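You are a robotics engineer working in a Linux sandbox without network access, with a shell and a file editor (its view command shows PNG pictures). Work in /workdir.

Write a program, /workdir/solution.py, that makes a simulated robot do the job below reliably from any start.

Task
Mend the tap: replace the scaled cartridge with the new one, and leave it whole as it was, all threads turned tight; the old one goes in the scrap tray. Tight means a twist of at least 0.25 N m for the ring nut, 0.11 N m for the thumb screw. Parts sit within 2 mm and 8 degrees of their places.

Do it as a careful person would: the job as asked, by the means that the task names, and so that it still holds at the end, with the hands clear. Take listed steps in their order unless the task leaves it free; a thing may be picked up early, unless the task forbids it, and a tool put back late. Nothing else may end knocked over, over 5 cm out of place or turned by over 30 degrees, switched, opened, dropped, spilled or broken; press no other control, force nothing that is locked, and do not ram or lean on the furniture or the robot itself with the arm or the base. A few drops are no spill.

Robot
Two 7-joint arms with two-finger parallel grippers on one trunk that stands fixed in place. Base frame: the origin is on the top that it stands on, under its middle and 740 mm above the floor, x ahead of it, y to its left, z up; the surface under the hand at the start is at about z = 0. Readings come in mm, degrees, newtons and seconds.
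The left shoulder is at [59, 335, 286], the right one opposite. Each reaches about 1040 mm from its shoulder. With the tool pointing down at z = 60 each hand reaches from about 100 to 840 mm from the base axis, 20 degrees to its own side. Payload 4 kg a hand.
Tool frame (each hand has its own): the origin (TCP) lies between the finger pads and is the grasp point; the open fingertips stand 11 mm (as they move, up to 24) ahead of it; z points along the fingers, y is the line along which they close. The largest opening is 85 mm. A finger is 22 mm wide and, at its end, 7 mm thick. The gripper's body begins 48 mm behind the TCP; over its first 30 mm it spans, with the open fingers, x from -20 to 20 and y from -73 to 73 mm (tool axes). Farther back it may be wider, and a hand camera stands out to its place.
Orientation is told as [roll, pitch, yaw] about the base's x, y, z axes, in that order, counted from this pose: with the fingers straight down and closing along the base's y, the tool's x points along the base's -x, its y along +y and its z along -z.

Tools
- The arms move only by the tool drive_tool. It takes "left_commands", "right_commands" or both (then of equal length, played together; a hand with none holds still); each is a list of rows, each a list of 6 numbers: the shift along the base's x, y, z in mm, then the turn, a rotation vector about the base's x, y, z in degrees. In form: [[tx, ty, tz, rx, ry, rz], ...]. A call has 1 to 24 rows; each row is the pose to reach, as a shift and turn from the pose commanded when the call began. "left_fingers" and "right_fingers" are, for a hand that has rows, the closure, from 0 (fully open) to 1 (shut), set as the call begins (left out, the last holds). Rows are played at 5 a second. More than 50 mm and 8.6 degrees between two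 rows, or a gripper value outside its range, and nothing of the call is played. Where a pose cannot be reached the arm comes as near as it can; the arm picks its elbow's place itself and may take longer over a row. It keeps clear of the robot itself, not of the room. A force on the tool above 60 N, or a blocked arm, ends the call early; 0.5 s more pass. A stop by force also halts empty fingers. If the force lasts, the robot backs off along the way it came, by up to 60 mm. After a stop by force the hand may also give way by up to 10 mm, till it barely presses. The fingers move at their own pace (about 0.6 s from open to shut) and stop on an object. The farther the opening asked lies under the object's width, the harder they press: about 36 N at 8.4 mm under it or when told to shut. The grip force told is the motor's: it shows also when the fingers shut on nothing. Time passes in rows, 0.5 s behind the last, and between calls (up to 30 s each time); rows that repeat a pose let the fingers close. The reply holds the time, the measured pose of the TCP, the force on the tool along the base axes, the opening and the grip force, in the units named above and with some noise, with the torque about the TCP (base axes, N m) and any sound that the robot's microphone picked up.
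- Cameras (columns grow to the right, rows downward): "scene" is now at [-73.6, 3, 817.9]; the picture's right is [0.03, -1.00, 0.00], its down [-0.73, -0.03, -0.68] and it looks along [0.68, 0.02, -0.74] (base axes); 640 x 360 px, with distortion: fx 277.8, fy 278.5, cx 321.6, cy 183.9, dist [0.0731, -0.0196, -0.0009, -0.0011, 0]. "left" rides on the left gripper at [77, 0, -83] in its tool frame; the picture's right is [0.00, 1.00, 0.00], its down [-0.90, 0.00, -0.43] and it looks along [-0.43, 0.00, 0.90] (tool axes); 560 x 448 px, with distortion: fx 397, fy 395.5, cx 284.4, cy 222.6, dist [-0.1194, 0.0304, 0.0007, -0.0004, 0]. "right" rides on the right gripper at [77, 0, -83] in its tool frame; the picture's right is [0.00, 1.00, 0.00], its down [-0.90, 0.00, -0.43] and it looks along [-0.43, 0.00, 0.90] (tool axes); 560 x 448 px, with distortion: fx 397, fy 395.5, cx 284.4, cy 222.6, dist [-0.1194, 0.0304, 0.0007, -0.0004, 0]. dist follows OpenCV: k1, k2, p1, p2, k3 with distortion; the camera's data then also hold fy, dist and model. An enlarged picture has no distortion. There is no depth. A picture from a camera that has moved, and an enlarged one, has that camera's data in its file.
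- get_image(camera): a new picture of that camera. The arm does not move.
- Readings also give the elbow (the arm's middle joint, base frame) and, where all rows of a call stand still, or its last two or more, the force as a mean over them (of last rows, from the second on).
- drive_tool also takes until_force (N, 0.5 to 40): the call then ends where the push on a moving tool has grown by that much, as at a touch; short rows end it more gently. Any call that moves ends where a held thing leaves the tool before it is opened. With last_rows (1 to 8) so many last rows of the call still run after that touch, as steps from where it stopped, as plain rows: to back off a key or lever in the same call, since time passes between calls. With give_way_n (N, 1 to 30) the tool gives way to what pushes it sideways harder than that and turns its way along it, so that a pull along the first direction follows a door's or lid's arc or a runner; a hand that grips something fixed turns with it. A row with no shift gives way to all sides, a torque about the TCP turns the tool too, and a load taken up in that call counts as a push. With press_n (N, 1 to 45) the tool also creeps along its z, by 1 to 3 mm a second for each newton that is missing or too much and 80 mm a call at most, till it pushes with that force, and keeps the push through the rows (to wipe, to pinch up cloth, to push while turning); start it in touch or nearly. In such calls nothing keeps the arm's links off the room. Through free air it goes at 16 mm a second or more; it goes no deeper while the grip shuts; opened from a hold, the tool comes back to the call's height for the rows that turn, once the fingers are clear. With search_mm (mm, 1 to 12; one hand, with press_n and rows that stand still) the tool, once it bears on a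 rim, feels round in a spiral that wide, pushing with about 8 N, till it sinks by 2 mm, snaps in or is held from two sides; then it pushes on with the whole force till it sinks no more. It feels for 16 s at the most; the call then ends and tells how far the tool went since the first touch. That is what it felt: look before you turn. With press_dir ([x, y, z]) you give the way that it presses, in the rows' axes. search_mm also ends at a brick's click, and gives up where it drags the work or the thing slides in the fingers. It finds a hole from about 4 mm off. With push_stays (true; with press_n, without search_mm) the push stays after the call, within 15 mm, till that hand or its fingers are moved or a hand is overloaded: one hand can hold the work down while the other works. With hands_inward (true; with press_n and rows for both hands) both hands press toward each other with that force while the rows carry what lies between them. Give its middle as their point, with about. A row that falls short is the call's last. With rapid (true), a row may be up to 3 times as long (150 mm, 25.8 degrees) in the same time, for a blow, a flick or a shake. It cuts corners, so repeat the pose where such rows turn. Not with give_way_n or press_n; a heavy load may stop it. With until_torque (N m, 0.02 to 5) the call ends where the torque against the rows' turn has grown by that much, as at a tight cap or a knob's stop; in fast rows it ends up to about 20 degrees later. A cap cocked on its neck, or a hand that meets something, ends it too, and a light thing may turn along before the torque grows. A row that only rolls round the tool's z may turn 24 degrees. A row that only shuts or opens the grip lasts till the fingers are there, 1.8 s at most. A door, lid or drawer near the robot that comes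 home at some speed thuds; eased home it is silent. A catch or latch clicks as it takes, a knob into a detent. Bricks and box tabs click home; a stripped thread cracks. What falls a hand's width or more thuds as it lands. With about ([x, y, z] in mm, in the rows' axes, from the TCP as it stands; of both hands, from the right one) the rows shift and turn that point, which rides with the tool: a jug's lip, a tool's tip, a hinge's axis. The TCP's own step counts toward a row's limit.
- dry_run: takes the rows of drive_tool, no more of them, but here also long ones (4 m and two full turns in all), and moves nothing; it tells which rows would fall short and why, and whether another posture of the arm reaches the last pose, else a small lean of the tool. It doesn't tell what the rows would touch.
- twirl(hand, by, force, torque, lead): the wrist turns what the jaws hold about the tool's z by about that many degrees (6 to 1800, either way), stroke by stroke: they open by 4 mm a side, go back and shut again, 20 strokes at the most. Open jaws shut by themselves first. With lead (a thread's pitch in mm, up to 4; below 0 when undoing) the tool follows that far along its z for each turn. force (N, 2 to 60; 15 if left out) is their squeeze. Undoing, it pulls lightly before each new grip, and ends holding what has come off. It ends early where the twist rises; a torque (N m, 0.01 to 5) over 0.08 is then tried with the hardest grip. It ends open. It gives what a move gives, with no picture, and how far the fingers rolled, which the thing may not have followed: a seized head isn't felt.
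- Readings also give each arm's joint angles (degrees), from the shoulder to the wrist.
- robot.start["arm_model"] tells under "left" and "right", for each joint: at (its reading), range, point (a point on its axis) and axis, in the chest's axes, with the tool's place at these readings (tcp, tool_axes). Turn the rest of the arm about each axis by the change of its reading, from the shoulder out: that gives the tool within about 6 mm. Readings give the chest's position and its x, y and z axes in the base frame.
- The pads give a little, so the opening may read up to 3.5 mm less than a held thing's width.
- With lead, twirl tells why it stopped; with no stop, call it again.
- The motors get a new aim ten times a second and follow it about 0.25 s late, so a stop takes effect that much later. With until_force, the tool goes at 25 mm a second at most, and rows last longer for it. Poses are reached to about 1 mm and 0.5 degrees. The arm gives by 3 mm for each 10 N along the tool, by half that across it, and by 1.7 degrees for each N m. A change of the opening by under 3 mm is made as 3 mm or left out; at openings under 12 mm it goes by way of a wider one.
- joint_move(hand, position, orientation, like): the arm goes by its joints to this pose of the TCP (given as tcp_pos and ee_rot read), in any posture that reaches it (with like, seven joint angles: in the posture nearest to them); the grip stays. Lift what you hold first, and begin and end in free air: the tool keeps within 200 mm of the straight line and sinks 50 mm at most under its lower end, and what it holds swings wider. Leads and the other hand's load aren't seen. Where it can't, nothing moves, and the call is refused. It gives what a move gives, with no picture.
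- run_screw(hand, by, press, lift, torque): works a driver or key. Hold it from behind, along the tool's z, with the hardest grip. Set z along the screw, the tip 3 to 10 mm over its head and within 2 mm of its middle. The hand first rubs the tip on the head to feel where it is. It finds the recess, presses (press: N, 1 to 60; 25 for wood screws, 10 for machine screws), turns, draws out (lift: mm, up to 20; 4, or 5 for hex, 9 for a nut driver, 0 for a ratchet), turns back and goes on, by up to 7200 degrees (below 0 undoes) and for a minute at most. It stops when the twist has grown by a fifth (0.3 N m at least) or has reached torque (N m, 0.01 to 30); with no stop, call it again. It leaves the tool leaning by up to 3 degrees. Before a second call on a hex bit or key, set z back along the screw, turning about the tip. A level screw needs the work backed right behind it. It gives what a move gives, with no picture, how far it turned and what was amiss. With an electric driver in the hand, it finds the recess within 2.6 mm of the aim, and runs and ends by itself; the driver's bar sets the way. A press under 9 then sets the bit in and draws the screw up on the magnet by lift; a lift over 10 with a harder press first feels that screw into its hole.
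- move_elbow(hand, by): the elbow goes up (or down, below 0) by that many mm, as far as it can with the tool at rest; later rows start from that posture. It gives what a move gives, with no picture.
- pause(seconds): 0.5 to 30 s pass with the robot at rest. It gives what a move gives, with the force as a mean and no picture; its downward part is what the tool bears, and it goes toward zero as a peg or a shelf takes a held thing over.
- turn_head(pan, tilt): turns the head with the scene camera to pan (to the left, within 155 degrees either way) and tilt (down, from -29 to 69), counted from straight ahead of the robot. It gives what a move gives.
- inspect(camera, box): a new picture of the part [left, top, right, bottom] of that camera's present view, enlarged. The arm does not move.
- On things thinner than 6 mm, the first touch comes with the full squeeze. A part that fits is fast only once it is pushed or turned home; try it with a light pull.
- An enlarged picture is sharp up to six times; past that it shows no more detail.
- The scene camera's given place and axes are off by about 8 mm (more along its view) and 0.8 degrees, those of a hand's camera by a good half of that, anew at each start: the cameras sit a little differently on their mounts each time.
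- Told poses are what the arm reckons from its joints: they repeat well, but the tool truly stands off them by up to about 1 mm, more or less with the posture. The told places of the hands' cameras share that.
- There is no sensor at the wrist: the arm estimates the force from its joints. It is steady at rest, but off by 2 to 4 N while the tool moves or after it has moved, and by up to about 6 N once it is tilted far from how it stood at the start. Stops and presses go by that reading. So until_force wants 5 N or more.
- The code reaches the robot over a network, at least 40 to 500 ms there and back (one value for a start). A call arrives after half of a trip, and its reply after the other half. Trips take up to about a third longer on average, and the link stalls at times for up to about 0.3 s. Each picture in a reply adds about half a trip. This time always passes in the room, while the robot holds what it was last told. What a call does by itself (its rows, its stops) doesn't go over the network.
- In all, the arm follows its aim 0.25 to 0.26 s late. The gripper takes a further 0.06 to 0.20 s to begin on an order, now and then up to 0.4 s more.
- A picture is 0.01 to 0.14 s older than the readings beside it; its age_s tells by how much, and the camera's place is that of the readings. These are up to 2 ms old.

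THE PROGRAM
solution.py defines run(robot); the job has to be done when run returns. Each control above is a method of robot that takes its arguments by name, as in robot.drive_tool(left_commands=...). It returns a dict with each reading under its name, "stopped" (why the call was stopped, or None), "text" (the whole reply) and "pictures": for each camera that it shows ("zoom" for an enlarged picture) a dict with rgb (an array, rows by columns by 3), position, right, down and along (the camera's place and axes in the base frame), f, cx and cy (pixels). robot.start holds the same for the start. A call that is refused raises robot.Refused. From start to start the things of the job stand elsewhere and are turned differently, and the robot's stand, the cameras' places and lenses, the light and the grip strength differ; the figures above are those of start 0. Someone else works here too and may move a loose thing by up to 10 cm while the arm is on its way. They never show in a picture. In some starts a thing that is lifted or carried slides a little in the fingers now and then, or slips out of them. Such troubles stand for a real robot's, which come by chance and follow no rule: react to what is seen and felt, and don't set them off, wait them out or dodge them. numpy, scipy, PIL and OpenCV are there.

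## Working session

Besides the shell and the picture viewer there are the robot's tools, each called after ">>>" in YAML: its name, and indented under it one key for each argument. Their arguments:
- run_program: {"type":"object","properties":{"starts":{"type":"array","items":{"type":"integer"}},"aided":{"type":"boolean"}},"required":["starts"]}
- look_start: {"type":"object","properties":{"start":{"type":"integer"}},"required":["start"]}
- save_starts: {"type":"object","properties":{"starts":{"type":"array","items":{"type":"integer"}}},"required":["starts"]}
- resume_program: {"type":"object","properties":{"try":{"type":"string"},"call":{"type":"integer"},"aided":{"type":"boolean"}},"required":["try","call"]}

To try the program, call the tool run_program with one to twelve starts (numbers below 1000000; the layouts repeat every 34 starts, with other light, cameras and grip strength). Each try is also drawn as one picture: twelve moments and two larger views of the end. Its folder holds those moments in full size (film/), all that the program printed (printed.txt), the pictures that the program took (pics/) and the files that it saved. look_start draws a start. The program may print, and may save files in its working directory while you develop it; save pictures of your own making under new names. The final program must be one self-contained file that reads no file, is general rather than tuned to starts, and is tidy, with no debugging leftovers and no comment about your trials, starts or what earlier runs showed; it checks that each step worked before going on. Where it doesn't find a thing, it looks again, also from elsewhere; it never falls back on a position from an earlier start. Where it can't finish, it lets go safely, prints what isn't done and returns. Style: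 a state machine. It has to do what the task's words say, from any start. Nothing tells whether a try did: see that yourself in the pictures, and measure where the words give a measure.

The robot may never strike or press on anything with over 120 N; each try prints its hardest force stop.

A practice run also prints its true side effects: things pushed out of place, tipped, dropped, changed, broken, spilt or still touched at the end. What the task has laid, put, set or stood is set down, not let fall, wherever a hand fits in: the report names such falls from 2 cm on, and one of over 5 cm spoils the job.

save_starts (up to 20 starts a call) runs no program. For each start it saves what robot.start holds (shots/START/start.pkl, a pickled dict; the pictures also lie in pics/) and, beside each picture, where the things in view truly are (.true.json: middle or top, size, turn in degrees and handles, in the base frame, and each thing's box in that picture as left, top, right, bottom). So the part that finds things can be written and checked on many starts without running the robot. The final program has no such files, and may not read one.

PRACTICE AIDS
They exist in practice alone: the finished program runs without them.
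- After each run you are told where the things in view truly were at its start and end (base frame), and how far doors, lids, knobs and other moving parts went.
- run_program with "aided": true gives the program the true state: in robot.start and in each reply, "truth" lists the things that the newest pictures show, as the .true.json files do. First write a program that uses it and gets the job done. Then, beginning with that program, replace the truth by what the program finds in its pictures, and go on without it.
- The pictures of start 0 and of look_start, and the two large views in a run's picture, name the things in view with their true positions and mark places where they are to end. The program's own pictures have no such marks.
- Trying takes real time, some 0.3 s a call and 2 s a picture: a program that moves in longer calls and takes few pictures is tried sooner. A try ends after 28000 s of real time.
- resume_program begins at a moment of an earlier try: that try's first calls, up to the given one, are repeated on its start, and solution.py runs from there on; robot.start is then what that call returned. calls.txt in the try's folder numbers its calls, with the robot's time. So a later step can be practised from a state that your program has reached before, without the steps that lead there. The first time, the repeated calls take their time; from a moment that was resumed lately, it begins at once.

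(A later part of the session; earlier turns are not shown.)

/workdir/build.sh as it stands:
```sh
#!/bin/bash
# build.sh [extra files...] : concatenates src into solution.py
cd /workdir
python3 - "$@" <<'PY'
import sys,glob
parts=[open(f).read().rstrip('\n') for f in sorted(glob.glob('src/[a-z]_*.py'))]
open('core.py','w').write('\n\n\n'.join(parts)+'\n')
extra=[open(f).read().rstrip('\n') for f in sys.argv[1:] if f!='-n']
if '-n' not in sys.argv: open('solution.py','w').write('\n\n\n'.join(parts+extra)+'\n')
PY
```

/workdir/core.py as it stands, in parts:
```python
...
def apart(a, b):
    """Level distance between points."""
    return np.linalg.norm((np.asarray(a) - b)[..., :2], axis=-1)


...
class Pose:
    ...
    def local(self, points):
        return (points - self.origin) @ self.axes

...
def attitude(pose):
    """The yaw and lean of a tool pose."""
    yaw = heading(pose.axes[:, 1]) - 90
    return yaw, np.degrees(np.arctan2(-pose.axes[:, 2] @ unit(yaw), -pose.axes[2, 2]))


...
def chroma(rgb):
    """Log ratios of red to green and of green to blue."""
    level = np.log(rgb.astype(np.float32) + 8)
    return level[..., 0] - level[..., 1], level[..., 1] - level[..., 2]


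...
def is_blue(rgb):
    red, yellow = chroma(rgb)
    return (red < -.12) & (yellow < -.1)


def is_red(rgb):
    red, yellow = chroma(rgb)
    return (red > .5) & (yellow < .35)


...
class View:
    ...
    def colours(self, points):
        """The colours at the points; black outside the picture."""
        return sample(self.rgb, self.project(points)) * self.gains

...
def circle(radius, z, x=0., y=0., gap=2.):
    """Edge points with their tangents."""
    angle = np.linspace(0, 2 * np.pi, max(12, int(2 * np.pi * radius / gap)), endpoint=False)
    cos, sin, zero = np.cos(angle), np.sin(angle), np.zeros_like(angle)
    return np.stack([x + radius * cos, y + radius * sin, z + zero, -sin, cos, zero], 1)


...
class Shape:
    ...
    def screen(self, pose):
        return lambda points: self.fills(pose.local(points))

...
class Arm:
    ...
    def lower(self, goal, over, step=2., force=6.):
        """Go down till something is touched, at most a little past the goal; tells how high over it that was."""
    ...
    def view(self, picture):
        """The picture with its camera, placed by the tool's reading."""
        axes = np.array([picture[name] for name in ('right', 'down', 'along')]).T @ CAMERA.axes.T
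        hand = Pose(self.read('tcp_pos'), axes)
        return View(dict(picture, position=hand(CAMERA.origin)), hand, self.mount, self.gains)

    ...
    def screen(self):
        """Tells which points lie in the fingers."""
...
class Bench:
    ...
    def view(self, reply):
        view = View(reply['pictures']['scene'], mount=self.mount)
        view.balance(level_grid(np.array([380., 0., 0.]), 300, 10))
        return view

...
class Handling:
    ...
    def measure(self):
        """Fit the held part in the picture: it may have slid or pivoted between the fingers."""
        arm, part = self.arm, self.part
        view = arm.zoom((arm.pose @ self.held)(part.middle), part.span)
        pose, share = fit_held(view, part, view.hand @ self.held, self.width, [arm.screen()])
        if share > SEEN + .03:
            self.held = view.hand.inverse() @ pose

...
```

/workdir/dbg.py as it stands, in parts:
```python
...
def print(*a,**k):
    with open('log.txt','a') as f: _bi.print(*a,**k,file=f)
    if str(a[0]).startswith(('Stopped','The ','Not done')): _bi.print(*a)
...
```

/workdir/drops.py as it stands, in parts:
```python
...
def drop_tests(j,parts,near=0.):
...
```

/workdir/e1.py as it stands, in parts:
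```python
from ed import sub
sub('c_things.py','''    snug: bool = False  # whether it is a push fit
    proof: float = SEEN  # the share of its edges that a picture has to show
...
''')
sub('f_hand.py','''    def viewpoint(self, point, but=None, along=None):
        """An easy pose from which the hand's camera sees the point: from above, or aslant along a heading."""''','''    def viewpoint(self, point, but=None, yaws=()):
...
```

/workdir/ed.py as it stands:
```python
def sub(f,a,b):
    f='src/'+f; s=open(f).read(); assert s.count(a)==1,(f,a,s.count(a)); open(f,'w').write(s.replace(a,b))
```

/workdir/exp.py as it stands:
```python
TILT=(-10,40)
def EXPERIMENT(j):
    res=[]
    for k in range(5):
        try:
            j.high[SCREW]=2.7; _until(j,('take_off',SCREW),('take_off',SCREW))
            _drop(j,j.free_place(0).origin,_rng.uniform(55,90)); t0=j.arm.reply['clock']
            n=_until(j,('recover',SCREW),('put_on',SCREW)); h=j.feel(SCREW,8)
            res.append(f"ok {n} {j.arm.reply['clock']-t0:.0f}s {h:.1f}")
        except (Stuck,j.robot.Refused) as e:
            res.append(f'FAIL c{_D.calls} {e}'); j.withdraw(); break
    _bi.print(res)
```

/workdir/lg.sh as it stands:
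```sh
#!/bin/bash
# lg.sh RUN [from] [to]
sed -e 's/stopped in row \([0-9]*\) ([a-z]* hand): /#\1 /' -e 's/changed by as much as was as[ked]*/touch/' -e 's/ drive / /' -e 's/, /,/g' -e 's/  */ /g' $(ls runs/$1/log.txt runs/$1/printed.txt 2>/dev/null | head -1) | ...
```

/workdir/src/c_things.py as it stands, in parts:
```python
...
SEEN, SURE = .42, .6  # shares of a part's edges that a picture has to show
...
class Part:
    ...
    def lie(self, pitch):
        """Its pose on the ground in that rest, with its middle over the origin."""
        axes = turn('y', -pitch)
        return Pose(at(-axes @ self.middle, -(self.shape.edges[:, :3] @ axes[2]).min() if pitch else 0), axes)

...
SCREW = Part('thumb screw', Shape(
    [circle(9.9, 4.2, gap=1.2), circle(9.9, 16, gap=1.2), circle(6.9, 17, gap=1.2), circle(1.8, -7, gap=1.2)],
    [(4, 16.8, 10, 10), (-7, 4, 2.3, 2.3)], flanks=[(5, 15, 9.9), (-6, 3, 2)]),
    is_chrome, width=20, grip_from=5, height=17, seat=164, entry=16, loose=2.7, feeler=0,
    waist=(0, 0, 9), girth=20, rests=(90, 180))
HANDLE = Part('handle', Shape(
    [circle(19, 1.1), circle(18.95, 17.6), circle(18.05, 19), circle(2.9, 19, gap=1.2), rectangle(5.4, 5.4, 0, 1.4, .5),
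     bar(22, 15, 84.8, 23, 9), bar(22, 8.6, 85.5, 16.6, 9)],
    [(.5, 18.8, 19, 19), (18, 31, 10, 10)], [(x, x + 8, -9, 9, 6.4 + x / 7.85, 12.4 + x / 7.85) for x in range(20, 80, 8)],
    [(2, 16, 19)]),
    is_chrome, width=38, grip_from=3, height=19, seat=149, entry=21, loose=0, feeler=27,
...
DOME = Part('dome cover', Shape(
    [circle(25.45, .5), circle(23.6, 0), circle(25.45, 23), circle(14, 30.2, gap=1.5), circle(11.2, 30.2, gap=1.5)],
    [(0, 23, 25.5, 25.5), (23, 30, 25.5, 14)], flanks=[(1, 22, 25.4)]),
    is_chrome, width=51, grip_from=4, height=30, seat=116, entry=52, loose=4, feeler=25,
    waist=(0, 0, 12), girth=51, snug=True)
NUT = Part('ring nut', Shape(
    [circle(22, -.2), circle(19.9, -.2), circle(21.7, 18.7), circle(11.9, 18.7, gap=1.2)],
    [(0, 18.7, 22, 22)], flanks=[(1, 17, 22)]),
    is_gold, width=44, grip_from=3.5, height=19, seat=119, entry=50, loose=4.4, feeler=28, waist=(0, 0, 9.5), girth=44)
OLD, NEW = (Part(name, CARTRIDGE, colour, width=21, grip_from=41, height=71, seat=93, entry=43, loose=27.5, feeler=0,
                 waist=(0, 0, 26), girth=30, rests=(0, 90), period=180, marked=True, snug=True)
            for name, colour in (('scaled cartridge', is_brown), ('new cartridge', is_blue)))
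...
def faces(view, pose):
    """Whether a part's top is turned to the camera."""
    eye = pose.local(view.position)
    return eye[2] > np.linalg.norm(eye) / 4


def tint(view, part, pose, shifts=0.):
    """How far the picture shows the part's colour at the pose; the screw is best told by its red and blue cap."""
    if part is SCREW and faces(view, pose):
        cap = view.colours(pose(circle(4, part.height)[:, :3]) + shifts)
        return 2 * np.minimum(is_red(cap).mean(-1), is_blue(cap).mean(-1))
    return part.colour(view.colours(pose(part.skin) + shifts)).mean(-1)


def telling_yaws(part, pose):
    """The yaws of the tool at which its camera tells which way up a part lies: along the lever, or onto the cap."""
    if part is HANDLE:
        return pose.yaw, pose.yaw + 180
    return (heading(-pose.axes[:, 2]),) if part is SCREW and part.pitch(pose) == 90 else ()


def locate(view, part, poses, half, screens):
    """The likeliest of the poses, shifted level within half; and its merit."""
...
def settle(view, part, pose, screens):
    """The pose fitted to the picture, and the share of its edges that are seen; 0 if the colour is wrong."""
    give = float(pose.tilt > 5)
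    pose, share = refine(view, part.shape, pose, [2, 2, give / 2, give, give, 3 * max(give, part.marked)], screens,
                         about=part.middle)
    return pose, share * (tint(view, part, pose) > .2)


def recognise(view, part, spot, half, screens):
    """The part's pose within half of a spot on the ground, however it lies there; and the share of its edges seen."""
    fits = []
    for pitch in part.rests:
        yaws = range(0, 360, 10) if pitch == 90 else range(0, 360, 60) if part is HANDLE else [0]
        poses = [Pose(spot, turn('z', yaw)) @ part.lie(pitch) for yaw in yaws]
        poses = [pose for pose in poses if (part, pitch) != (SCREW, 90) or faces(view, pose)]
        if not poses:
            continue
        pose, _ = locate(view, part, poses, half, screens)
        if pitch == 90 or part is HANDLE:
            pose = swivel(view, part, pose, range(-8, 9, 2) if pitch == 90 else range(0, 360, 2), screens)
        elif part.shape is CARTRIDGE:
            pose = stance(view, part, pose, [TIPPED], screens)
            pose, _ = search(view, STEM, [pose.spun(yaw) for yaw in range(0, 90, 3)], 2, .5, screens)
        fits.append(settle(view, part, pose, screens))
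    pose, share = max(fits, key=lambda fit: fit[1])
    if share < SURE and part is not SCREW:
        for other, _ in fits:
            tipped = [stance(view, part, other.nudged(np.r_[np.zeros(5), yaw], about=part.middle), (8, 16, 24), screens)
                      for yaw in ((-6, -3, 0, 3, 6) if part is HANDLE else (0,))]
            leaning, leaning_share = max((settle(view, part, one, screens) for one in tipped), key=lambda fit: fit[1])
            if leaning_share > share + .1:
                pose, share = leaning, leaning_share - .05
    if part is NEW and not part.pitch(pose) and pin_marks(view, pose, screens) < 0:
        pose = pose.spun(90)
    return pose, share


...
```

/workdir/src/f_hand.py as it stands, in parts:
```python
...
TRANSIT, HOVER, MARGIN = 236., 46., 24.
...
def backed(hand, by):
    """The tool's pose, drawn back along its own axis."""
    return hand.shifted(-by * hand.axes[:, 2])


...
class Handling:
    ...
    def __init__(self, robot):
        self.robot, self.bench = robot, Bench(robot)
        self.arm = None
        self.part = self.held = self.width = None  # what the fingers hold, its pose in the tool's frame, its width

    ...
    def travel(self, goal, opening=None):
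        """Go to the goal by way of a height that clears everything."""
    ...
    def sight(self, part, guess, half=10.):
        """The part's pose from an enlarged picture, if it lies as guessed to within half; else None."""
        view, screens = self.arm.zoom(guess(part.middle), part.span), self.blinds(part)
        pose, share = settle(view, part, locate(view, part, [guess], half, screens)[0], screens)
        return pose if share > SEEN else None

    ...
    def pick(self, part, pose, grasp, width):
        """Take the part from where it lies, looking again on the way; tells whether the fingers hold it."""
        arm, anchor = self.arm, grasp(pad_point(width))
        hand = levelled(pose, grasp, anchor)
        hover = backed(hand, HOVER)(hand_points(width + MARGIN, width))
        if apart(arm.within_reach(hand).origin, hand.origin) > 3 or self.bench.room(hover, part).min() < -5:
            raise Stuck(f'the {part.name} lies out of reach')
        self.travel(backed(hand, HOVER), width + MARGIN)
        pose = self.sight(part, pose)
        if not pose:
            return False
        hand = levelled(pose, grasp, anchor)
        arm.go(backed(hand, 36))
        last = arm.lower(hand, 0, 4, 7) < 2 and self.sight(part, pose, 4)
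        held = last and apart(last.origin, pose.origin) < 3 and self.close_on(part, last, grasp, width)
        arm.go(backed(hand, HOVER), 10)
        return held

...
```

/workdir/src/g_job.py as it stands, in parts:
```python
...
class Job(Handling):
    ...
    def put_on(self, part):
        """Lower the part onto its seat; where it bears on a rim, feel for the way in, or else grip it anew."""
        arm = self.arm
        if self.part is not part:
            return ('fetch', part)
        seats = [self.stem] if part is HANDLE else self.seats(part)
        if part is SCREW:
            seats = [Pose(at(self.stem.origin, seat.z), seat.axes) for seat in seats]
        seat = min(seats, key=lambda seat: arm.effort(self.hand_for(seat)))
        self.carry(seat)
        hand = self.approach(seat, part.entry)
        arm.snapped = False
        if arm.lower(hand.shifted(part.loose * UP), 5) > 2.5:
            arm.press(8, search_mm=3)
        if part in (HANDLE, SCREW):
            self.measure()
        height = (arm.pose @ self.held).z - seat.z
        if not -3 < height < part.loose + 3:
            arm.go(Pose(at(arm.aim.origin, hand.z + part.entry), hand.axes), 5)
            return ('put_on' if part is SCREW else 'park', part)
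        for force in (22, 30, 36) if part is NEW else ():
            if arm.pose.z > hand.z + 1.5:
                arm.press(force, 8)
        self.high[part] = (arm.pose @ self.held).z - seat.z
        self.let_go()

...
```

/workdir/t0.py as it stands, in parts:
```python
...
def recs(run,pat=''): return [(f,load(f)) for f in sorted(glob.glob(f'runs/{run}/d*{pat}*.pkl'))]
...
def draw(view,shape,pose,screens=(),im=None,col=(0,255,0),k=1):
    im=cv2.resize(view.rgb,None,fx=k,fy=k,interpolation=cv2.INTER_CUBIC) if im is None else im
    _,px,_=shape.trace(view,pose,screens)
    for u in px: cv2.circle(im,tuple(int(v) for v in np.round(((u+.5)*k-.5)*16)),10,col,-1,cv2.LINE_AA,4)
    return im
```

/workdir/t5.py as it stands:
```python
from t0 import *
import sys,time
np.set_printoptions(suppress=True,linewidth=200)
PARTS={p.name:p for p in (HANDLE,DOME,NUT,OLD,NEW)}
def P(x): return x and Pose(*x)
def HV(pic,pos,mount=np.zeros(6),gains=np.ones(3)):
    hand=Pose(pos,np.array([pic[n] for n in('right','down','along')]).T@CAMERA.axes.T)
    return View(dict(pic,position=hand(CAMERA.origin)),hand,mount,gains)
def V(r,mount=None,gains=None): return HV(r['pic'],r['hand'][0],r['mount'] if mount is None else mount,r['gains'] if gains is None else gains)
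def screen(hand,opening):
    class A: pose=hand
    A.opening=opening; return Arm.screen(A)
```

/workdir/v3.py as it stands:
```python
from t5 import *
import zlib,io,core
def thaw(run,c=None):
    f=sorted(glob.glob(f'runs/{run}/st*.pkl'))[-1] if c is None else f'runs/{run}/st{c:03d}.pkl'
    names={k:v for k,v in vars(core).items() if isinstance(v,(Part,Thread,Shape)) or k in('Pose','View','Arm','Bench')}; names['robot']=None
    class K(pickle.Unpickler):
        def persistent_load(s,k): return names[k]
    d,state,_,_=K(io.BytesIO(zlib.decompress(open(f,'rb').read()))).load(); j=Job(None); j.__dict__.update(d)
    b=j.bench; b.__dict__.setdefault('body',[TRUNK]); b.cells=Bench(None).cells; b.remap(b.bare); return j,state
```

```bash
cd /workdir && ./lg.sh 039_start8 | grep -v "identify.*None\|strays\|locate" | head -90 | cut -c1-170
```

```text
== take off the thumb screw c344 t822
 close True 20.1 34.0 [-149.8,-0.1] ([-0.03,0.0,28.4],[-120.2,-0.1,180.0])
 INJECT thumb screw [591.1,-161.9,28.6] y-87.4 t13.9
== recover the thumb screw c354 t842
== fetch the thumb screw c355 t843
 identify [540.0,-194.0,1.0] [539.4,-199.4,17.5] y-174.1 t178.5 [0.0,0.73] true [539.0,-199.0,12.0] y160.0 t180
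 identify [539.0,-199.0,1.0] [539.8,-199.5,17.4] y-180.0 t179.2 [0.05,0.59] true [539.0,-199.0,12.0] y160.0 t180
 sight [539.1,-199.3,17.1] y15.0 t179.0 [0.53] true [539.0,-199.0,12.0] y160.0 t180
 sight [536.5,-200.1,16.8] y15.0 t179.8 [0.47] true [539.0,-199.0,12.0] y160.0 t180
 close True 19.6 33.9 [-165.1,-33.0] ([-7.57,0.01,18.3],[-0.1,33.0,0.0])
== stand up the thumb screw c373 t876
 held [-7.79,0.08,18.66] [-0.1,33.5,0.0] => [547.9,-161.9,49.8] y158.9 t89.5 [0.67,0.68] true [551.0,-163.0,52.0] y60.0 t90
 [896] p[538.5,-155.7,24.5] r[0.0,56.6,150.0] F[-0.2,0.4,3.1] w19.6 #13 touch 
 sight [548.3,-160.7,10.6] y-30.3 t90.3 [0.69] true [552.0,-162.0,10.0] y60.0 t90
 close True 19.6 33.9 [-210.4,-32.3] ([-10.45,-0.01,27.3],[-179.8,58.0,-180.0])
== stand up the thumb screw c387 t905
== put on the thumb screw c387 t905
 held [-10.28,0.03,26.8] [-179.8,58.0,-180.0] => [600.9,29.7,212.8] y-150.0 t0.7 [0.69,0.6] true [601.0,31.0,216.0] y64.0 t1
 [922] p[585.5,20.5,193.4] r[0.0,58.2,-150.2] F[-0.7,-0.5,1.9] w19.6 #9 touch 
 [924] p[586.0,20.8,193.6] r[-0.6,57.9,-150.7] F[-0.6,0.6,1.6] w19.6 #4 touch 
 [929] 8 p[585.9,20.6,191.4] r[-0.6,59.1,-150.7] F[-0.3,1.5,2.7] w19.6 #6 it sank and bears again,or i 
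 held [-9.53,0.07,38.12] [-179.8,30.7,-180.0] => [610.0,34.5,163.6] y-150.1 t28.4 [0.47,0.72] true [600.0,30.0,172.0] y65.0 t0
 [946] p[601.2,28.6,208.0] r[0.4,-0.1,-89.9] F[-0.7,-1.1,-0.1] w0.0 #13 touch 
 [948] p[601.5,28.9,208.0] r[-0.1,0.0,-89.8] F[-0.6,-0.8,0.7] w0.0 #4 touch 
 [949] 8 p[601.3,28.9,208.0] r[0.1,0.0,-89.9] F[-2.0,-1.8,7.5] w0.0 
 feel thumb screw (8,) 2.5
== take off the thumb screw c408 t950
 close True 19.6 34.2 [-150.0,0.1] ([0.24,0.0,28.4],[-119.6,-0.2,180.0])
 INJECT thumb screw [590.5,-169.8,37.6] y-160.1 t13.6
== recover the thumb screw c419 t973
== fetch the thumb screw c420 t975
 identify [589.0,-154.0,1.0] [590.9,-164.1,10.3] y-48.7 t89.9 [0.51,0.17] true [587.0,-160.0,10.0] y38.0 t90
 identify [586.0,-157.0,1.0] [591.1,-164.2,10.6] y-53.0 t89.6 [0.58,0.4] true [587.0,-160.0,10.0] y38.0 t90
 sight [590.2,-164.4,10.6] y132.0 t90.2 [0.51] true [587.0,-160.0,10.0] y38.0 t90
 sight [590.4,-164.5,10.7] y134.1 t90.3 [0.69] true [587.0,-160.0,10.0] y38.0 t90
 close True 19.6 33.6 [-231.6,0.4] ([9.08,-0.0,18.06],[-0.4,-89.9,-180.0])
== stand up the thumb screw c442 t1016
 held [8.76,0.05,19.28] [-0.4,-88.5,-180.0] => [562.7,-169.9,49.1] y-51.8 t88.7 [0.54,0.47] true [559.0,-167.0,50.0] y60.0 t90
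 [1029] p[554.8,-164.7,28.5] r[0.0,1.4,149.8] F[-0.5,0.6,1.5] w19.6 #11 touch 
 sight None [0.14] true [559.0,-166.0,10.0] y60.0 t90
 close True 19.6 33.7 [-209.9,58.2] ([2.73,-0.01,30.63],[-0.2,-31.8,180.0])
== stand up the thumb screw c454 t1038
== put on the thumb screw c454 t1038
 held [3.12,-0.04,30.55] [-0.2,-31.1,-179.7] => [600.8,30.6,208.2] y120.2 t0.0 [0.61,0.6] true [600.0,31.0,212.0] y152.0 t1
 [1060] p[593.6,40.6,195.5] r[-0.1,-31.1,-59.5] F[-0.5,0.5,1.8] w19.6 #9 touch 
 held [-0.36,0.14,34.22] [-0.2,-27.8,-179.8] => [602.8,25.1,166.4] y120.2 t3.2 [0.54,0.64] true [600.0,30.0,172.0] y152.0 t0
 [1072] p[600.5,28.9,208.2] r[-0.1,0.2,-89.9] F[-0.1,-0.8,-0.5] w0.0 #11 touch 
 [1073] p[600.6,30.3,208.0] r[0.0,0.0,-90.0] F[0.2,0.5,-1.1] w0.0 #3 touch 
 [1075] 8 p[600.7,30.2,207.9] r[0.2,0.1,-90.1] F[-2.3,-1.3,8.1] w0.0 
 feel thumb screw (8,) 2.4
== take off the thumb screw c474 t1076
 close True 19.6 33.3 [-150.2,-0.1] ([0.26,0.0,27.3],[-119.7,-0.1,180.0])
 INJECT thumb screw [589.9,-148.4,68.4] y-36.5 t39.3
== recover the thumb screw c485 t1098
== fetch the thumb screw c486 t1100
 identify [567.0,-279.0,1.0] [561.5,-288.9,10.5] y-99.8 t90.0 [0.65,0.2] true [562.0,-283.0,10.0] y168.0 t90
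 identify [563.0,-281.0,1.0] [561.4,-288.8,10.4] y-102.0 t89.6 [0.7,0.39] true [562.0,-283.0,10.0] y168.0 t90
 sight [561.3,-287.9,11.1] y79.2 t90.5 [0.65] true [562.0,-283.0,10.0] y168.0 t90
 sight None [0.25] true [562.0,-283.0,10.0] y168.0 t90
== fetch the thumb screw c517 t1150
 identify [567.0,-275.0,1.0] [561.2,-288.9,10.3] y-102.8 t89.9 [0.61,0.24] true [562.0,-283.0,10.0] y168.0 t90
 identify [563.0,-281.0,1.0] [561.3,-289.4,10.4] y-102.3 t89.7 [0.68,0.38] true [562.0,-283.0,10.0] y168.0 t90
 sight [560.7,-288.0,10.9] y76.9 t90.5 [0.64] true [562.0,-283.0,10.0] y168.0 t90
 sight None [0.12] true [562.0,-283.0,10.0] y168.0 t90
== fetch the thumb screw c542 t1195
 identify [567.0,-276.0,1.0] [561.2,-289.1,10.4] y-105.6 t89.9 [0.64,0.25] true [562.0,-283.0,10.0] y168.0 t90
 identify [563.0,-281.0,1.0] [561.3,-288.9,10.5] y-102.0 t89.7 [0.67,0.38] true [562.0,-283.0,10.0] y168.0 t90
 sight [561.7,-288.1,10.9] y78.4 t90.5 [0.66] true [562.0,-283.0,10.0] y168.0 t90
 sight None [0.25] true [562.0,-283.0,10.0] y168.0 t90
== fetch the thumb screw c566 t1239
 identify [567.0,-276.0,1.0] [561.5,-288.7,10.5] y-103.0 t89.8 [0.6,0.27] true [562.0,-283.0,10.0] y168.0 t90
 identify [563.0,-280.0,1.0] [561.7,-289.0,10.4] y-102.0 t89.7 [0.68,0.4] true [562.0,-283.0,10.0] y168.0 t90
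 sight [562.1,-288.2,10.7] y77.6 t90.3 [0.63] true [562.0,-283.0,10.0] y168.0 t90
 sight None [0.19] true [562.0,-283.0,10.0] y168.0 t90
== fetch the thumb screw c591 t1284
 identify [567.0,-275.0,1.0] [561.3,-288.4,10.5] y-102.6 t89.7 [0.6,0.23] true [562.0,-283.0,10.0] y168.0 t90
 identify [563.0,-280.0,1.0] [561.4,-288.7,10.4] y-101.8 t89.6 [0.7,0.39] true [562.0,-283.0,10.0] y168.0 t90
 sight [561.4,-287.8,11.0] y78.5 t90.7 [0.66] true [562.0,-283.0,10.0] y168.0 t90
 sight None [0.19] true [562.0,-283.0,10.0] y168.0 t90
== fetch the thumb screw c615 t1327
 identify [567.0,-275.0,1.0] [561.4,-288.2,10.4] y-102.9 t89.8 [0.62,0.26] true [562.0,-283.0,10.0] y168.0 t90
 identify [563.0,-280.0,1.0] [561.3,-289.2,10.5] y-101.7 t89.6 [0.7,0.26] true [562.0,-283.0,10.0] y168.0 t90
 sight [561.5,-287.7,11.1] y78.6 t90.5 [0.66] true [562.0,-283.0,10.0] y168.0 t90
 sight None [0.12] true [562.0,-283.0,10.0] y168.0 t90
== fetch the thumb screw c640 t1371
 identify [568.0,-275.0,1.0] [561.5,-288.6,10.4] y-102.7 t89.8 [0.62,0.23] true [562.0,-283.0,10.0] y168.0 t90
 identify [563.0,-280.0,1.0] [561.5,-288.9,10.5] y-101.7 t89.7 [0.7,0.38] true [562.0,-283.0,10.0] y168.0 t90
 sight [561.2,-288.1,11.1] y78.6 t90.2 [0.65] true [562.0,-283.0,10.0] y168.0 t90
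 sight None [0.64] true [562.0,-283.0,10.0] y168.0 t90
== fetch the thumb screw c666 t1416
```

```bash
cd /workdir && cat > w4.py <<'E'
from v3 import *
R=[(f,r) for f,r in recs('039_start8') if r['kind']=='inspect' and r['hand'][0][2]<50 and not r['part'] and r['hand'][0][1]<-250]
ims=[]
pose0=None
for f,r in R[:1]+R[6:7]:
    v=V(r); h=P(r['hand']); print(f,h.origin,attitude(h))
    pose=P(r['parts']['thumb screw']); scr=[screen(h,r['width'])]
    q,m=locate(v,SCREW,[pose],4,scr); print(q.origin,m,faces(v,q),tint(v,SCREW,q),settle(v,SCREW,q,scr)[1],pose.local(v.position))
    ims.append(draw(v,SCREW.shape,q,scr))
cv2.imwrite('v.png',np.hstack(ims)[...,::-1])
E
python3 w4.py
```

```text
runs/039_start8/d078.pkl [ 566.3 -265.2   28.7] (np.float64(-101.9), np.float64(-32.4))
[ 561.43592172 -289.82751022   10.44950236] 0.21575479212101947 True 0.16666666666666666 0.0 [ 51.54871414  -0.09585362 143.91060876]
runs/039_start8/d144.pkl [ 566.3 -265.4   28.8] (np.float64(-103.0), np.float64(-32.1))
[ 561.46320658 -287.93557313   10.48276961] 0.33149983394527033 True 0.5 0.0 [ 52.68510352   2.21612234 143.4517676 ]
```

View /workdir/v.png

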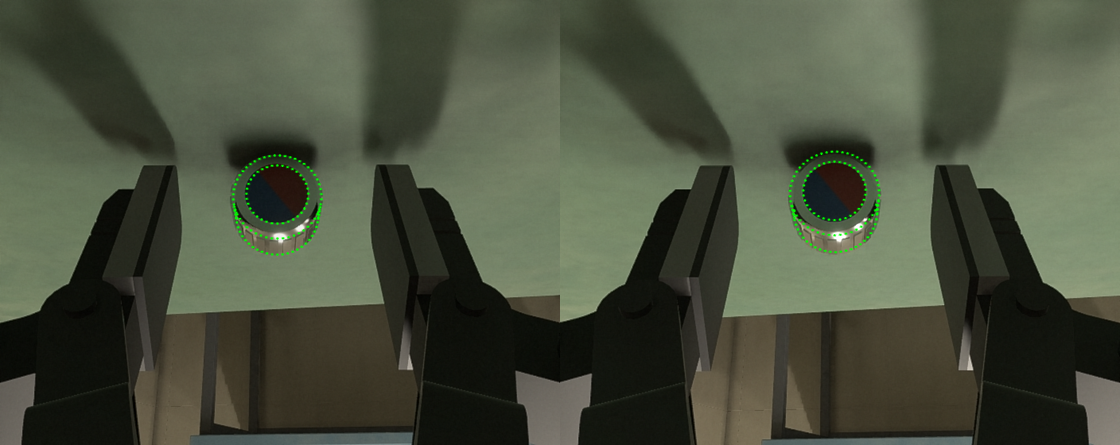

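```bash
cd /workdir && python3 - <<'E'
from ed import sub
sub('c_things.py','''        cap = view.colours(pose(circle(4, part.height)[:, :3]) + shifts)
        return 2 * np.minimum(is_red(cap).mean(-1), is_blue(cap).mean(-1))
''','''        red, yellow = chroma(view.colours(pose(circle(4, part.height)[:, :3]) + shifts))
        return 2 * np.minimum(np.mean(red > np.maximum(yellow, .25), -1), np.mean(red + yellow < -.15, -1))
''')
sub('g_job.py','''        if part in (HANDLE, SCREW):
            self.measure()''','''        if part is HANDLE:
            self.measure()''')
E
./build.sh -n; cat >> w4.py <<'E'
    print(np.round(chroma(v.colours(q(circle(4,17)[:,:3]))),2))
E
python3 w4.py; python3 w2.py
```

```text
d049 TRUE  [ 465. -123.   10.] t90 sh0.53 free34 ring1.00 face0.59 r0.52 b0.48
d054 TRUE  [ 465. -123.   10.] t90 sh0.56 free34 ring1.00 face0.59 r0.52 b0.48
d055 TRUE  [ 465. -123.   10.] t89 sh0.50 free34 ring1.00 face0.21 r0.00 b0.48
d057 TRUE  [ 465. -123.   10.] t90 sh0.55 free34 ring0.86 face0.67 r0.52 b0.48
d065 TRUE  [ 465. -123.   10.] t90 sh0.52 free34 ring0.71 face0.38 r0.48 b0.44
d066 TRUE  [ 465. -123.   10.] t90 sh0.54 free34 ring0.70 face0.38 r0.48 b0.44
d069 TRUE  [ 465. -123.   11.] t90 sh0.47 free34 ring1.00 face0.34 r0.48 b0.48
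d073 TRUE  [ 466. -122.   11.] t90 sh0.53 free34 ring1.00 face0.34 r0.48 b0.48
d104       [487. 318.   9.] t179 sh0.44 free0 ring0.00 face-0.82 r0.00 b0.00  File "/workdir/w4.py", line 11
    print(np.round(chroma(v.colours(q(circle(4,17)[:,:3]))),2))
IndentationError: unexpected indent
```

```bash
cd /workdir && sed -i '$d' w4.py && sed -i 's/^    ims.append(draw/    print(np.round(chroma(v.colours(q(circle(4,17)[:,:3]))),2)); ims.append(draw/' w4.py && python3 w4.py
```

```text
runs/039_start8/d078.pkl [ 566.3 -265.2   28.7] (np.float64(-101.9), np.float64(-32.4))
[ 561.43592172 -289.82751022   10.44950236] 0.528489150256754 True 1.0 0.7432240250882133 [ 51.54871414  -0.09585362 143.91060876]
[[-0.3  -0.24  0.45  0.44  0.45  0.45  0.45  0.53 -0.36 -0.37 -0.39 -0.33]
 [-0.18 -0.16  0.19  0.2   0.21  0.26  0.31  0.24 -0.14 -0.16 -0.16 -0.22]]
runs/039_start8/d144.pkl [ 566.3 -265.4   28.8] (np.float64(-103.0), np.float64(-32.1))
[ 561.46320658 -288.93557313   10.48276961] 0.5297985730366352 True 1.0 0.7357957020758079 [ 52.68510352   2.21612234 143.4517676 ]
[[-0.38 -0.16  0.44  0.5   0.45  0.46  0.48  0.49 -0.4  -0.36 -0.41 -0.35]
 [-0.17 -0.08  0.22  0.2   0.23  0.26  0.21  0.28 -0.18 -0.15 -0.15 -0.2 ]]
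```

```bash
cd /workdir && python3 - <<'E'
from ed import sub
sub('f_hand.py','''        self.travel(backed(hand, HOVER), width + MARGIN)
        pose = self.sight(part, pose)
        if not pose:''','''        # The hand's shadow may hide a part; one that has been found twice at the same place is there.
        sure, self.last_pick = apart(self.last_pick, pose.origin) < 3, pose.origin
        self.travel(backed(hand, HOVER), width + MARGIN)
        pose = self.sight(part, pose) or sure and pose
        if not pose:''')
sub('f_hand.py','''        last = arm.lower(hand, 0, 4, 7) < 2 and self.sight(part, pose, 4)
''','''        last = arm.lower(hand, 0, 4, 7) < 2 and (self.sight(part, pose, 4) or sure and pose)
''')
sub('f_hand.py','''        self.arm = None
        self.part''','''        self.arm, self.last_pick = None, np.zeros(3)
        self.part''')
E
python3 mkres.py 031_start33 307 && ./build.sh dbg.py res.py drops.py exp.py
```

```text
(no output)
```

>>> resume_program:
  try: "031_start33"
  call: 307
  aided: true

```text
start 33: the program ran to its end; ended at 1401 s after 436 calls; force stops 0; side effects: none; picture: runs/040_start33/film.png
truly, at the start (base frame, mm): new cartridge middle [206.0, -81.0, 36.0], turned -75.0 degrees; mixer handle middle [347.0, -250.0, 162.0], turned -90.0 degrees; dome cover middle [380.0, -250.0, 131.0], turned -90.0 degrees; thumb screw middle [380.0, -250.0, 169.0], turned -90.0 degrees; scrap top [350.0, -540.0, 4.0], turned -90.0 degrees; scrap tray middle [350.0, -540.0, 15.0], turned -90.0 degrees; cartridge holder middle [350.0, -35.0, 9.0], turned -90.0 degrees
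truly, at the end (base frame, mm): new cartridge middle [381.0, -250.0, 129.0], turned -90.0 degrees; mixer handle middle [347.0, -250.0, 160.0], turned -90.0 degrees; dome cover middle [380.0, -250.0, 131.0], turned -126.0 degrees; thumb screw middle [476.0, -127.0, 10.0], turned -126.0 degrees; scaled cartridge middle [346.0, -533.0, 39.0], turned -140.0 degrees; scrap top [350.0, -540.0, 4.0], turned -90.0 degrees; tap leaflet middle [623.0, -199.0, 133.0], turned -90.0 degrees; cartridge holder middle [350.0, -35.0, 9.0], turned -90.0 degrees
['FAIL c738 tries fetch the thumb screw']
detours: []
```

```bash
cd /workdir && ./lg.sh 040_start33 | grep -v "identify.*None\|strays\|locate" | head -34 | cut -c1-170
```

```text
== take off the thumb screw c307 t665
 close True 19.8 35.5 [-169.8,0.1] ([0.6,-0.0,29.0],[169.9,0.0,-180.0])
 INJECT thumb screw [427.2,-415.9,53.9] y137.0 t3.2
== recover the thumb screw c317 t683
== fetch the thumb screw c318 t685
 identify [433.0,-415.0,-0.0] [435.1,-414.0,17.2] y-179.8 t178.6 [0.35,0.56] true [428.0,-417.0,12.0] y-63.0 t0
 identify [425.0,-411.0,-0.0] [423.2,-409.3,16.8] y179.9 t179.5 [0.37,0.42] true [428.0,-417.0,12.0] y-63.0 t0
 identify [423.0,-409.0,-0.0] [423.5,-415.4,16.6] y-177.9 t179.6 [0.23,0.54] true [428.0,-417.0,12.0] y-63.0 t0
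 sight None [0.27] true [428.0,-417.0,12.0] y-63.0 t0
== fetch the thumb screw c342 t727
 identify [433.0,-415.0,-0.0] [436.6,-413.2,16.7] y-179.5 t178.0 [0.38,0.51] true [428.0,-417.0,12.0] y-63.0 t0
 sight None [0.24] true [428.0,-417.0,12.0] y-63.0 t0
== fetch the thumb screw c349 t741
 identify [433.0,-415.0,-0.0] [435.6,-413.2,16.8] y-179.4 t178.6 [0.36,0.55] true [428.0,-417.0,12.0] y-63.0 t0
 sight None [0.24] true [428.0,-417.0,12.0] y-63.0 t0
 sight None [0.2] true [428.0,-417.0,12.0] y-63.0 t0
 close True 22.1 36.0 [-254.3,-30.7] ([-6.18,-0.01,15.73],[0.1,32.1,0.0])
== stand up the thumb screw c361 t764
 held [-6.18,-0.01,15.73] [0.1,32.1,0.0] => [455.4,-17.4,49.8] y26.7 t90.0 [0.15,0.43] true [455.0,-13.0,51.0] y174.0 t89
 [786] p[455.6,-27.6,22.6] r[0.0,57.9,-89.7] F[0.0,0.6,3.4] w19.5 #12 touch 
 sight None [0.09] true [455.0,-13.0,10.0] y179.0 t90
 close True 19.2 35.6 [-90.0,-32.1] ([-10.74,0.0,27.3],[179.9,57.9,180.0])
== stand up the thumb screw c376 t795
== put on the thumb screw c376 t795
 held [-9.94,0.74,26.68] [179.9,37.7,-180.0] => [379.3,-249.8,213.7] y134.8 t20.1 [0.21,0.46] true [380.0,-249.0,219.0] y124.0 t178
 [814] p[375.2,-242.7,204.7] r[-0.1,38.1,135.1] F[-1.0,1.6,0.5] w19.2 #4 touch 
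 [815] p[375.6,-242.7,204.7] r[0.1,37.8,135.2] F[-1.3,2.2,0.0] w19.2 #3 touch 
 [821] 8 p[373.0,-247.1,198.6] r[0.2,38.1,135.7] F[-0.5,0.3,0.6] w0.0 #6 the held thing left the tool; heard: thud
stopped 
== recover the thumb screw c389 t821
 [836] 8 p[380.2,-249.2,191.9] r[-0.2,-0.1,-179.8] F[-1.0,1.7,3.1] w0.0 
 feel thumb screw (16,) -12.9
== fetch the thumb screw c397 t837
 identify [489.0,-131.0,-0.0] [471.9,-123.8,9.6] y95.0 t90.0 [0.59,0.37] true [476.0,-127.0,10.0] y-126.0 t90
```

```bash
cd /workdir && ./lg.sh 040_start33 "c397" | grep -v "identify.*None\|strays\|locate" | head -24 | cut -c1-170; cat > w5.py <<'E'
from v3 import *
R=[(f,r) for f,r in recs('040_start33')]
R=[(f,r) for f,r in R if r['kind']=='inspect' and r['hand'][0][2]<120 and not r['part'] and r['hand'][0][1]>-250]
ims=[]
for f,r in R[:2]:
    v=V(r); h=P(r['hand']); print(f,h.origin,attitude(h))
    pose=P(r['parts']['thumb screw']); scr=[screen(h,r['width'])]
    q,m=locate(v,SCREW,[pose],4,scr); print(q.origin,m,faces(v,q),tint(v,SCREW,q),settle(v,SCREW,q,scr)[1],pose.local(v.position))
    ims.append(draw(v,SCREW.shape,q,scr))
cv2.imwrite('v.png',np.hstack(ims)[...,::-1])
E
./build.sh -n; python3 w5.py
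```

```text
== fetch the thumb screw c397 t837
 identify [489.0,-131.0,-0.0] [471.9,-123.8,9.6] y95.0 t90.0 [0.59,0.37] true [476.0,-127.0,10.0] y-126.0 t90
 identify [479.0,-129.0,-0.0] [472.0,-123.8,9.9] y145.8 t89.8 [0.64,0.5] true [476.0,-127.0,10.0] y-126.0 t90
 sight [472.0,-123.9,10.0] y144.8 t89.3 [0.56] true [476.0,-127.0,10.0] y-126.0 t90
 [910] p[479.5,-128.4,40.6] r[0.2,-0.8,-35.1] F[-0.5,0.5,1.9] w44.5 #9 touch 
 [912] p[479.6,-128.5,40.6] r[0.3,-0.9,-35.1] F[-0.4,-0.5,1.7] w44.5 #3 touch 
== fetch the thumb screw c444 t913
 identify [488.0,-130.0,-0.0] [472.6,-123.0,9.7] y140.2 t89.9 [0.51,0.33] true [476.0,-127.0,10.0] y-126.0 t90
 identify [479.0,-129.0,-0.0] [472.0,-123.6,9.8] y144.8 t89.9 [0.54,0.34] true [476.0,-127.0,10.0] y-126.0 t90
 sight [472.6,-123.6,10.6] y-38.3 t91.0 [0.54] true [476.0,-127.0,10.0] y-126.0 t90
 [952] p[480.7,-129.3,40.5] r[0.5,0.9,-37.8] F[-0.7,0.0,1.5] w44.5 #9 touch 
 [953] p[480.8,-129.1,40.9] r[-0.2,1.1,-38.2] F[-1.4,-0.3,2.2] w44.5 #3 touch 
== fetch the thumb screw c469 t955
 identify [485.0,-126.0,-0.0] [472.3,-123.5,9.9] y144.2 t89.5 [0.5,0.27] true [476.0,-127.0,10.0] y-126.0 t90
 identify [479.0,-128.0,-0.0] [472.0,-124.1,9.9] y144.6 t89.8 [0.65,0.34] true [476.0,-127.0,10.0] y-126.0 t90
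 sight [472.0,-124.1,10.2] y145.2 t89.3 [0.58] true [476.0,-127.0,10.0] y-126.0 t90
 [1043] p[479.0,-128.5,40.5] r[0.1,-0.3,-35.1] F[-1.0,-0.1,3.2] w44.2 #10 touch 
 [1044] p[479.0,-128.2,40.3] r[0.3,-0.9,-35.1] F[-0.6,-0.8,3.1] w44.5 #3 touch 
== fetch the thumb screw c526 t1046
 identify [488.0,-128.0,-0.0] [470.9,-127.1,9.9] y160.1 t89.7 [0.44,0.32] true [476.0,-127.0,10.0] y-126.0 t90
 identify [479.0,-130.0,-0.0] [471.9,-124.2,9.9] y144.2 t89.6 [0.63,0.4] true [476.0,-127.0,10.0] y-126.0 t90
 sight [472.0,-124.1,10.3] y158.7 t90.0 [0.53] true [476.0,-127.0,10.0] y-126.0 t90
 [1085] p[480.5,-129.3,40.6] r[0.1,-0.2,-35.3] F[-1.7,0.8,1.9] w44.2 #9 touch 
 [1086] p[480.3,-128.8,40.7] r[-0.1,-0.1,-34.9] F[-0.8,0.4,1.3] w44.2 #3 touch 
runs/040_start33/d067.pkl [455.    4.9  27.9] (np.float64(-89.99490536079847), np.float64(-31.700269028517777))
[451.08793861 -22.10458012   9.78122295] 0.0 True 0.0 0.0 [ 47.35959635   2.39707251 128.69527541]
runs/040_start33/d090.pkl [ 478.7 -129.2   74. ] (np.float64(-35.7), np.float64(-0.1))
[ 471.95800461 -123.78543733    9.88327331] 0.30531312930778304 False 1.0 0.5568278984193336 [144.49494223  -1.95860646 -65.75509624]
```

```bash
cd /workdir && cat > w6.py <<'E'
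from v3 import *
R=[(f,r) for f,r in recs('040_start33') if 86<=int(f[-7:-4])<=90]
print([(f[-8:],r['kind']) for f,r in R])
ims=[V(r).rgb for f,r in R if f[-7:-4] in('089','090')]
cv2.imwrite('v.png',np.hstack(ims)[...,::-1])
E
python3 w6.py
```

```text
[('d086.pkl', 'inspect'), ('d087.pkl', 'get_image'), ('d088.pkl', 'inspect'), ('d089.pkl', 'inspect'), ('d090.pkl', 'inspect')]
```

View /workdir/v.png

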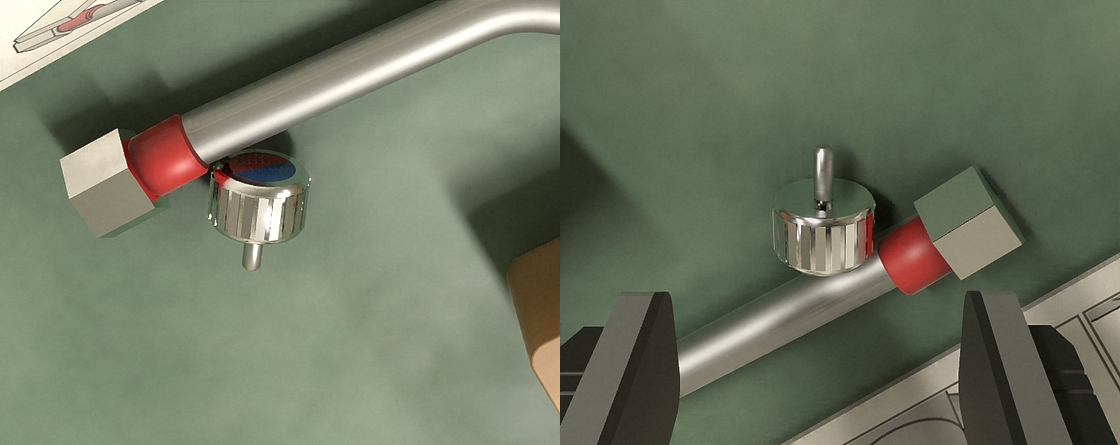

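```bash
cd /workdir && python3 - <<'E'
from ed import sub
sub('c_things.py',", girth=20, rests=(90, 180))",", girth=20)")
sub('c_things.py',"-(self.shape.edges[:, :3] @ axes[2]).min() if pitch else 0), axes)","-(self.shape.edges[:, :3] @ axes[2]).min(initial=0)), axes)")
sub('c_things.py','''        fits.append(settle(view, part, pose, screens))
''','''        fits.append(settle(view, part, pose, screens))
        if part is SCREW and fits[-1][1] > SEEN:
            break
''')
E
./build.sh -n; cat > w7.py <<'E'
from v3 import *
for f,r in recs('040_start33')[:6]:
    if r['kind']!='inspect': continue
    v=V(r); h=P(r['hand']); scr=[screen(h,r['width'])]
    pose,s=recognise(v,SCREW,np.array([433.,-415,0]),24,scr); print(f,pose.origin,pose.tilt,s)
for p in (SCREW,HANDLE,DOME,NUT,NEW): print(p.name,[p.lie(x).origin for x in p.rests])
E
python3 w7.py
cat > exp.py <<'E'
def EXPERIMENT(j):
    drop_tests(j,[NUT,DOME,NUT,DOME,NUT,DOME],near=.8)
E
python3 mkres.py 031_start8 226 && ./build.sh dbg.py res.py drops.py exp.py
```

```text
runs/040_start33/d049.pkl [ 428.66207979 -415.47605378    7.        ] 0.0 0.7535590267833162
runs/040_start33/d050.pkl [ 427.96122944 -416.76857274    7.        ] 0.0 0.6537461943332432
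runs/040_start33/d051.pkl [ 428.37492759 -415.66227622    7.        ] 0.0 0.7276381769763854
runs/040_start33/d052.pkl [ 433. -415.    7.] 0.0 0.0
runs/040_start33/d053.pkl [ 433. -415.    7.] 0.0 0.0
thumb screw [array([0., 0., 7.]), array([8.5       , 0.        , 9.88122295]), array([ 0.,  0., 17.])]
handle [array([ 0.,  0., -0.]), array([ 0.6626865 ,  0.        , 20.21282131])]
dome cover [array([ 0.,  0., -0.]), array([15.        ,  0.        , 25.42987916]), array([ 0. ,  0. , 30.2])]
ring nut [array([0. , 0. , 0.2]), array([ 9.5       ,  0.        , 21.97720082]), array([ 0. ,  0. , 18.7])]
new cartridge [array([ 0.,  0., -0.]), array([35.5       ,  0.        , 15.01639152])]
```

>>> resume_program:
  try: "031_start8"
  call: 226
  aided: true

```text
start 8: the program ran to its end; ended at 1464 s after 468 calls; force stops 0; side effects: mt nut was dropped, not set down; picture: runs/041_start8/film.png
truly, at the start (base frame, mm): new cartridge middle [492.0, -90.0, 36.0], turned -67.0 degrees; mixer handle middle [600.0, -3.0, 162.0], turned 0.0 degrees; dome cover middle [600.0, 30.0, 131.0], turned 0.0 degrees; thumb screw middle [600.0, 30.0, 169.0], turned 0.0 degrees; scrap top [890.0, 0.0, 4.0], turned 0.0 degrees; cartridge holder middle [385.0, 0.0, 9.0], turned 0.0 degrees; tap leaflet middle [565.0, 298.0, 133.0], turned 12.0 degrees
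truly, at the end (base frame, mm): new cartridge middle [601.0, 31.0, 129.0], turned 0.0 degrees; mixer handle middle [644.0, -178.0, 13.0], turned -30.0 degrees; ring nut middle [526.0, -180.0, 10.0], turned -108.0 degrees; dome cover middle [648.0, -57.0, 15.0], turned -65.0 degrees; thumb screw middle [660.0, -150.0, 20.0], turned 70.0 degrees; scaled cartridge middle [893.0, 11.0, 39.0], turned -15.0 degrees; scrap top [898.0, 0.0, 4.0], turned 1.0 degrees; cartridge holder middle [385.0, 0.0, 9.0], turned 0.0 degrees; scrap tray middle [898.0, 0.0, 15.0], turned 1.0 degrees; tap leaflet middle [565.0, 298.0, 133.0], turned 12.0 degrees
['ring n ok 7 138s', 'dome c FAIL c511 tries fetch the dome cover', 'ring n ok 6 127s', 'ring n ok 7 129s']
detours: []
```

```bash
cd /workdir && ./lg.sh 041_start8 "INJECT dome" | grep -v "identify.*None\|strays\|locate" | head -30 | cut -c1-170
```

```text
 INJECT dome cover [632.9,22.0,212.7] y53.2 t10.6
 [764] p[633.5,-34.3,236.1] r[-0.2,10.7,-106.7] F[0.7,0.7,-1.1] w85.2 heard: thud 
== recover the dome cover c348 t764
== fetch the dome cover c349 t766
 identify [649.0,-58.0,1.0] [648.3,-57.6,0.6] y0.0 t0.0 [0.73,0.24,0.32] true [648.0,-57.0,15.0] y-65.0 t0
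 [782] p[642.1,-30.8,235.9] r[-0.2,-2.5,-164.4] F[0.5,-0.6,0.9] w75.1 OUT OF REACH
 UNTANGLE [27.0,49.0,2.0,25.0,-2.0,109.0,-11.0]
 sight [648.1,-57.9,0.6] y0.0 t0.0 [0.78] true [648.0,-57.0,15.0] y-65.0 t0
 [809] p[656.2,-63.8,70.0] r[0.4,-5.0,130.3] F[-0.5,-1.2,2.9] w76.0 #3 touch 
 [810] p[657.0,-63.0,70.4] r[0.3,-4.9,130.3] F[-0.1,-0.7,2.0] w75.7 #3 touch 
== fetch the dome cover c368 t812
 identify [648.0,-58.0,1.0] [648.6,-57.4,0.6] y0.0 t0.0 [0.66,0.28,0.33] true [648.0,-57.0,15.0] y-65.0 t0
 sight [648.0,-57.6,0.6] y0.0 t0.0 [0.78] true [648.0,-57.0,15.0] y-65.0 t0
 [836] p[656.2,-63.5,70.0] r[0.5,-4.9,130.3] F[-1.0,-0.6,0.6] w76.0 #3 touch 
 [837] p[656.6,-63.4,70.6] r[-0.2,-4.8,130.3] F[-1.6,-0.5,3.6] w76.0 #3 touch 
== fetch the dome cover c381 t838
 identify [649.0,-57.0,1.0] [648.7,-57.2,0.6] y0.0 t0.0 [0.67,0.26,0.29] true [648.0,-57.0,15.0] y-65.0 t0
 sight [653.1,-50.7,0.6] y0.0 t0.0 [0.46] true [648.0,-57.0,15.0] y-65.0 t0
 [863] p[658.9,-56.8,67.8] r[0.7,-4.8,130.3] F[0.5,-0.2,2.5] w76.8 #3 touch 
 [864] p[659.1,-57.0,69.2] r[0.2,-4.9,130.4] F[0.7,0.2,0.3] w75.1 #3 touch 
== fetch the dome cover c394 t865
 identify [649.0,-57.0,1.0] [648.8,-57.1,0.6] y0.0 t0.0 [0.66,0.25,0.32] true [648.0,-57.0,15.0] y-65.0 t0
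 sight [648.3,-57.8,0.6] y0.0 t0.0 [0.77] true [648.0,-57.0,15.0] y-65.0 t0
 [890] p[656.5,-63.7,69.9] r[0.5,-4.8,130.4] F[-1.3,-0.6,2.3] w76.0 #3 touch 
 [891] p[657.3,-63.3,70.8] r[-0.3,-4.7,130.4] F[-0.5,-0.2,3.1] w75.7 #3 touch 
== fetch the dome cover c407 t892
 identify [649.0,-57.0,1.0] [648.9,-57.6,0.6] y0.0 t0.0 [0.63,0.27,0.34] true [648.0,-57.0,15.0] y-65.0 t0
 sight [648.3,-57.8,0.6] y0.0 t0.0 [0.78] true [648.0,-57.0,15.0] y-65.0 t0
 [917] p[656.4,-64.1,70.0] r[0.5,-4.9,130.3] F[-0.5,-0.5,2.0] w76.0 #3 touch 
 [918] p[657.1,-63.4,70.8] r[-0.3,-4.9,130.3] F[1.1,0.7,0.8] w75.7 #3 touch 
```

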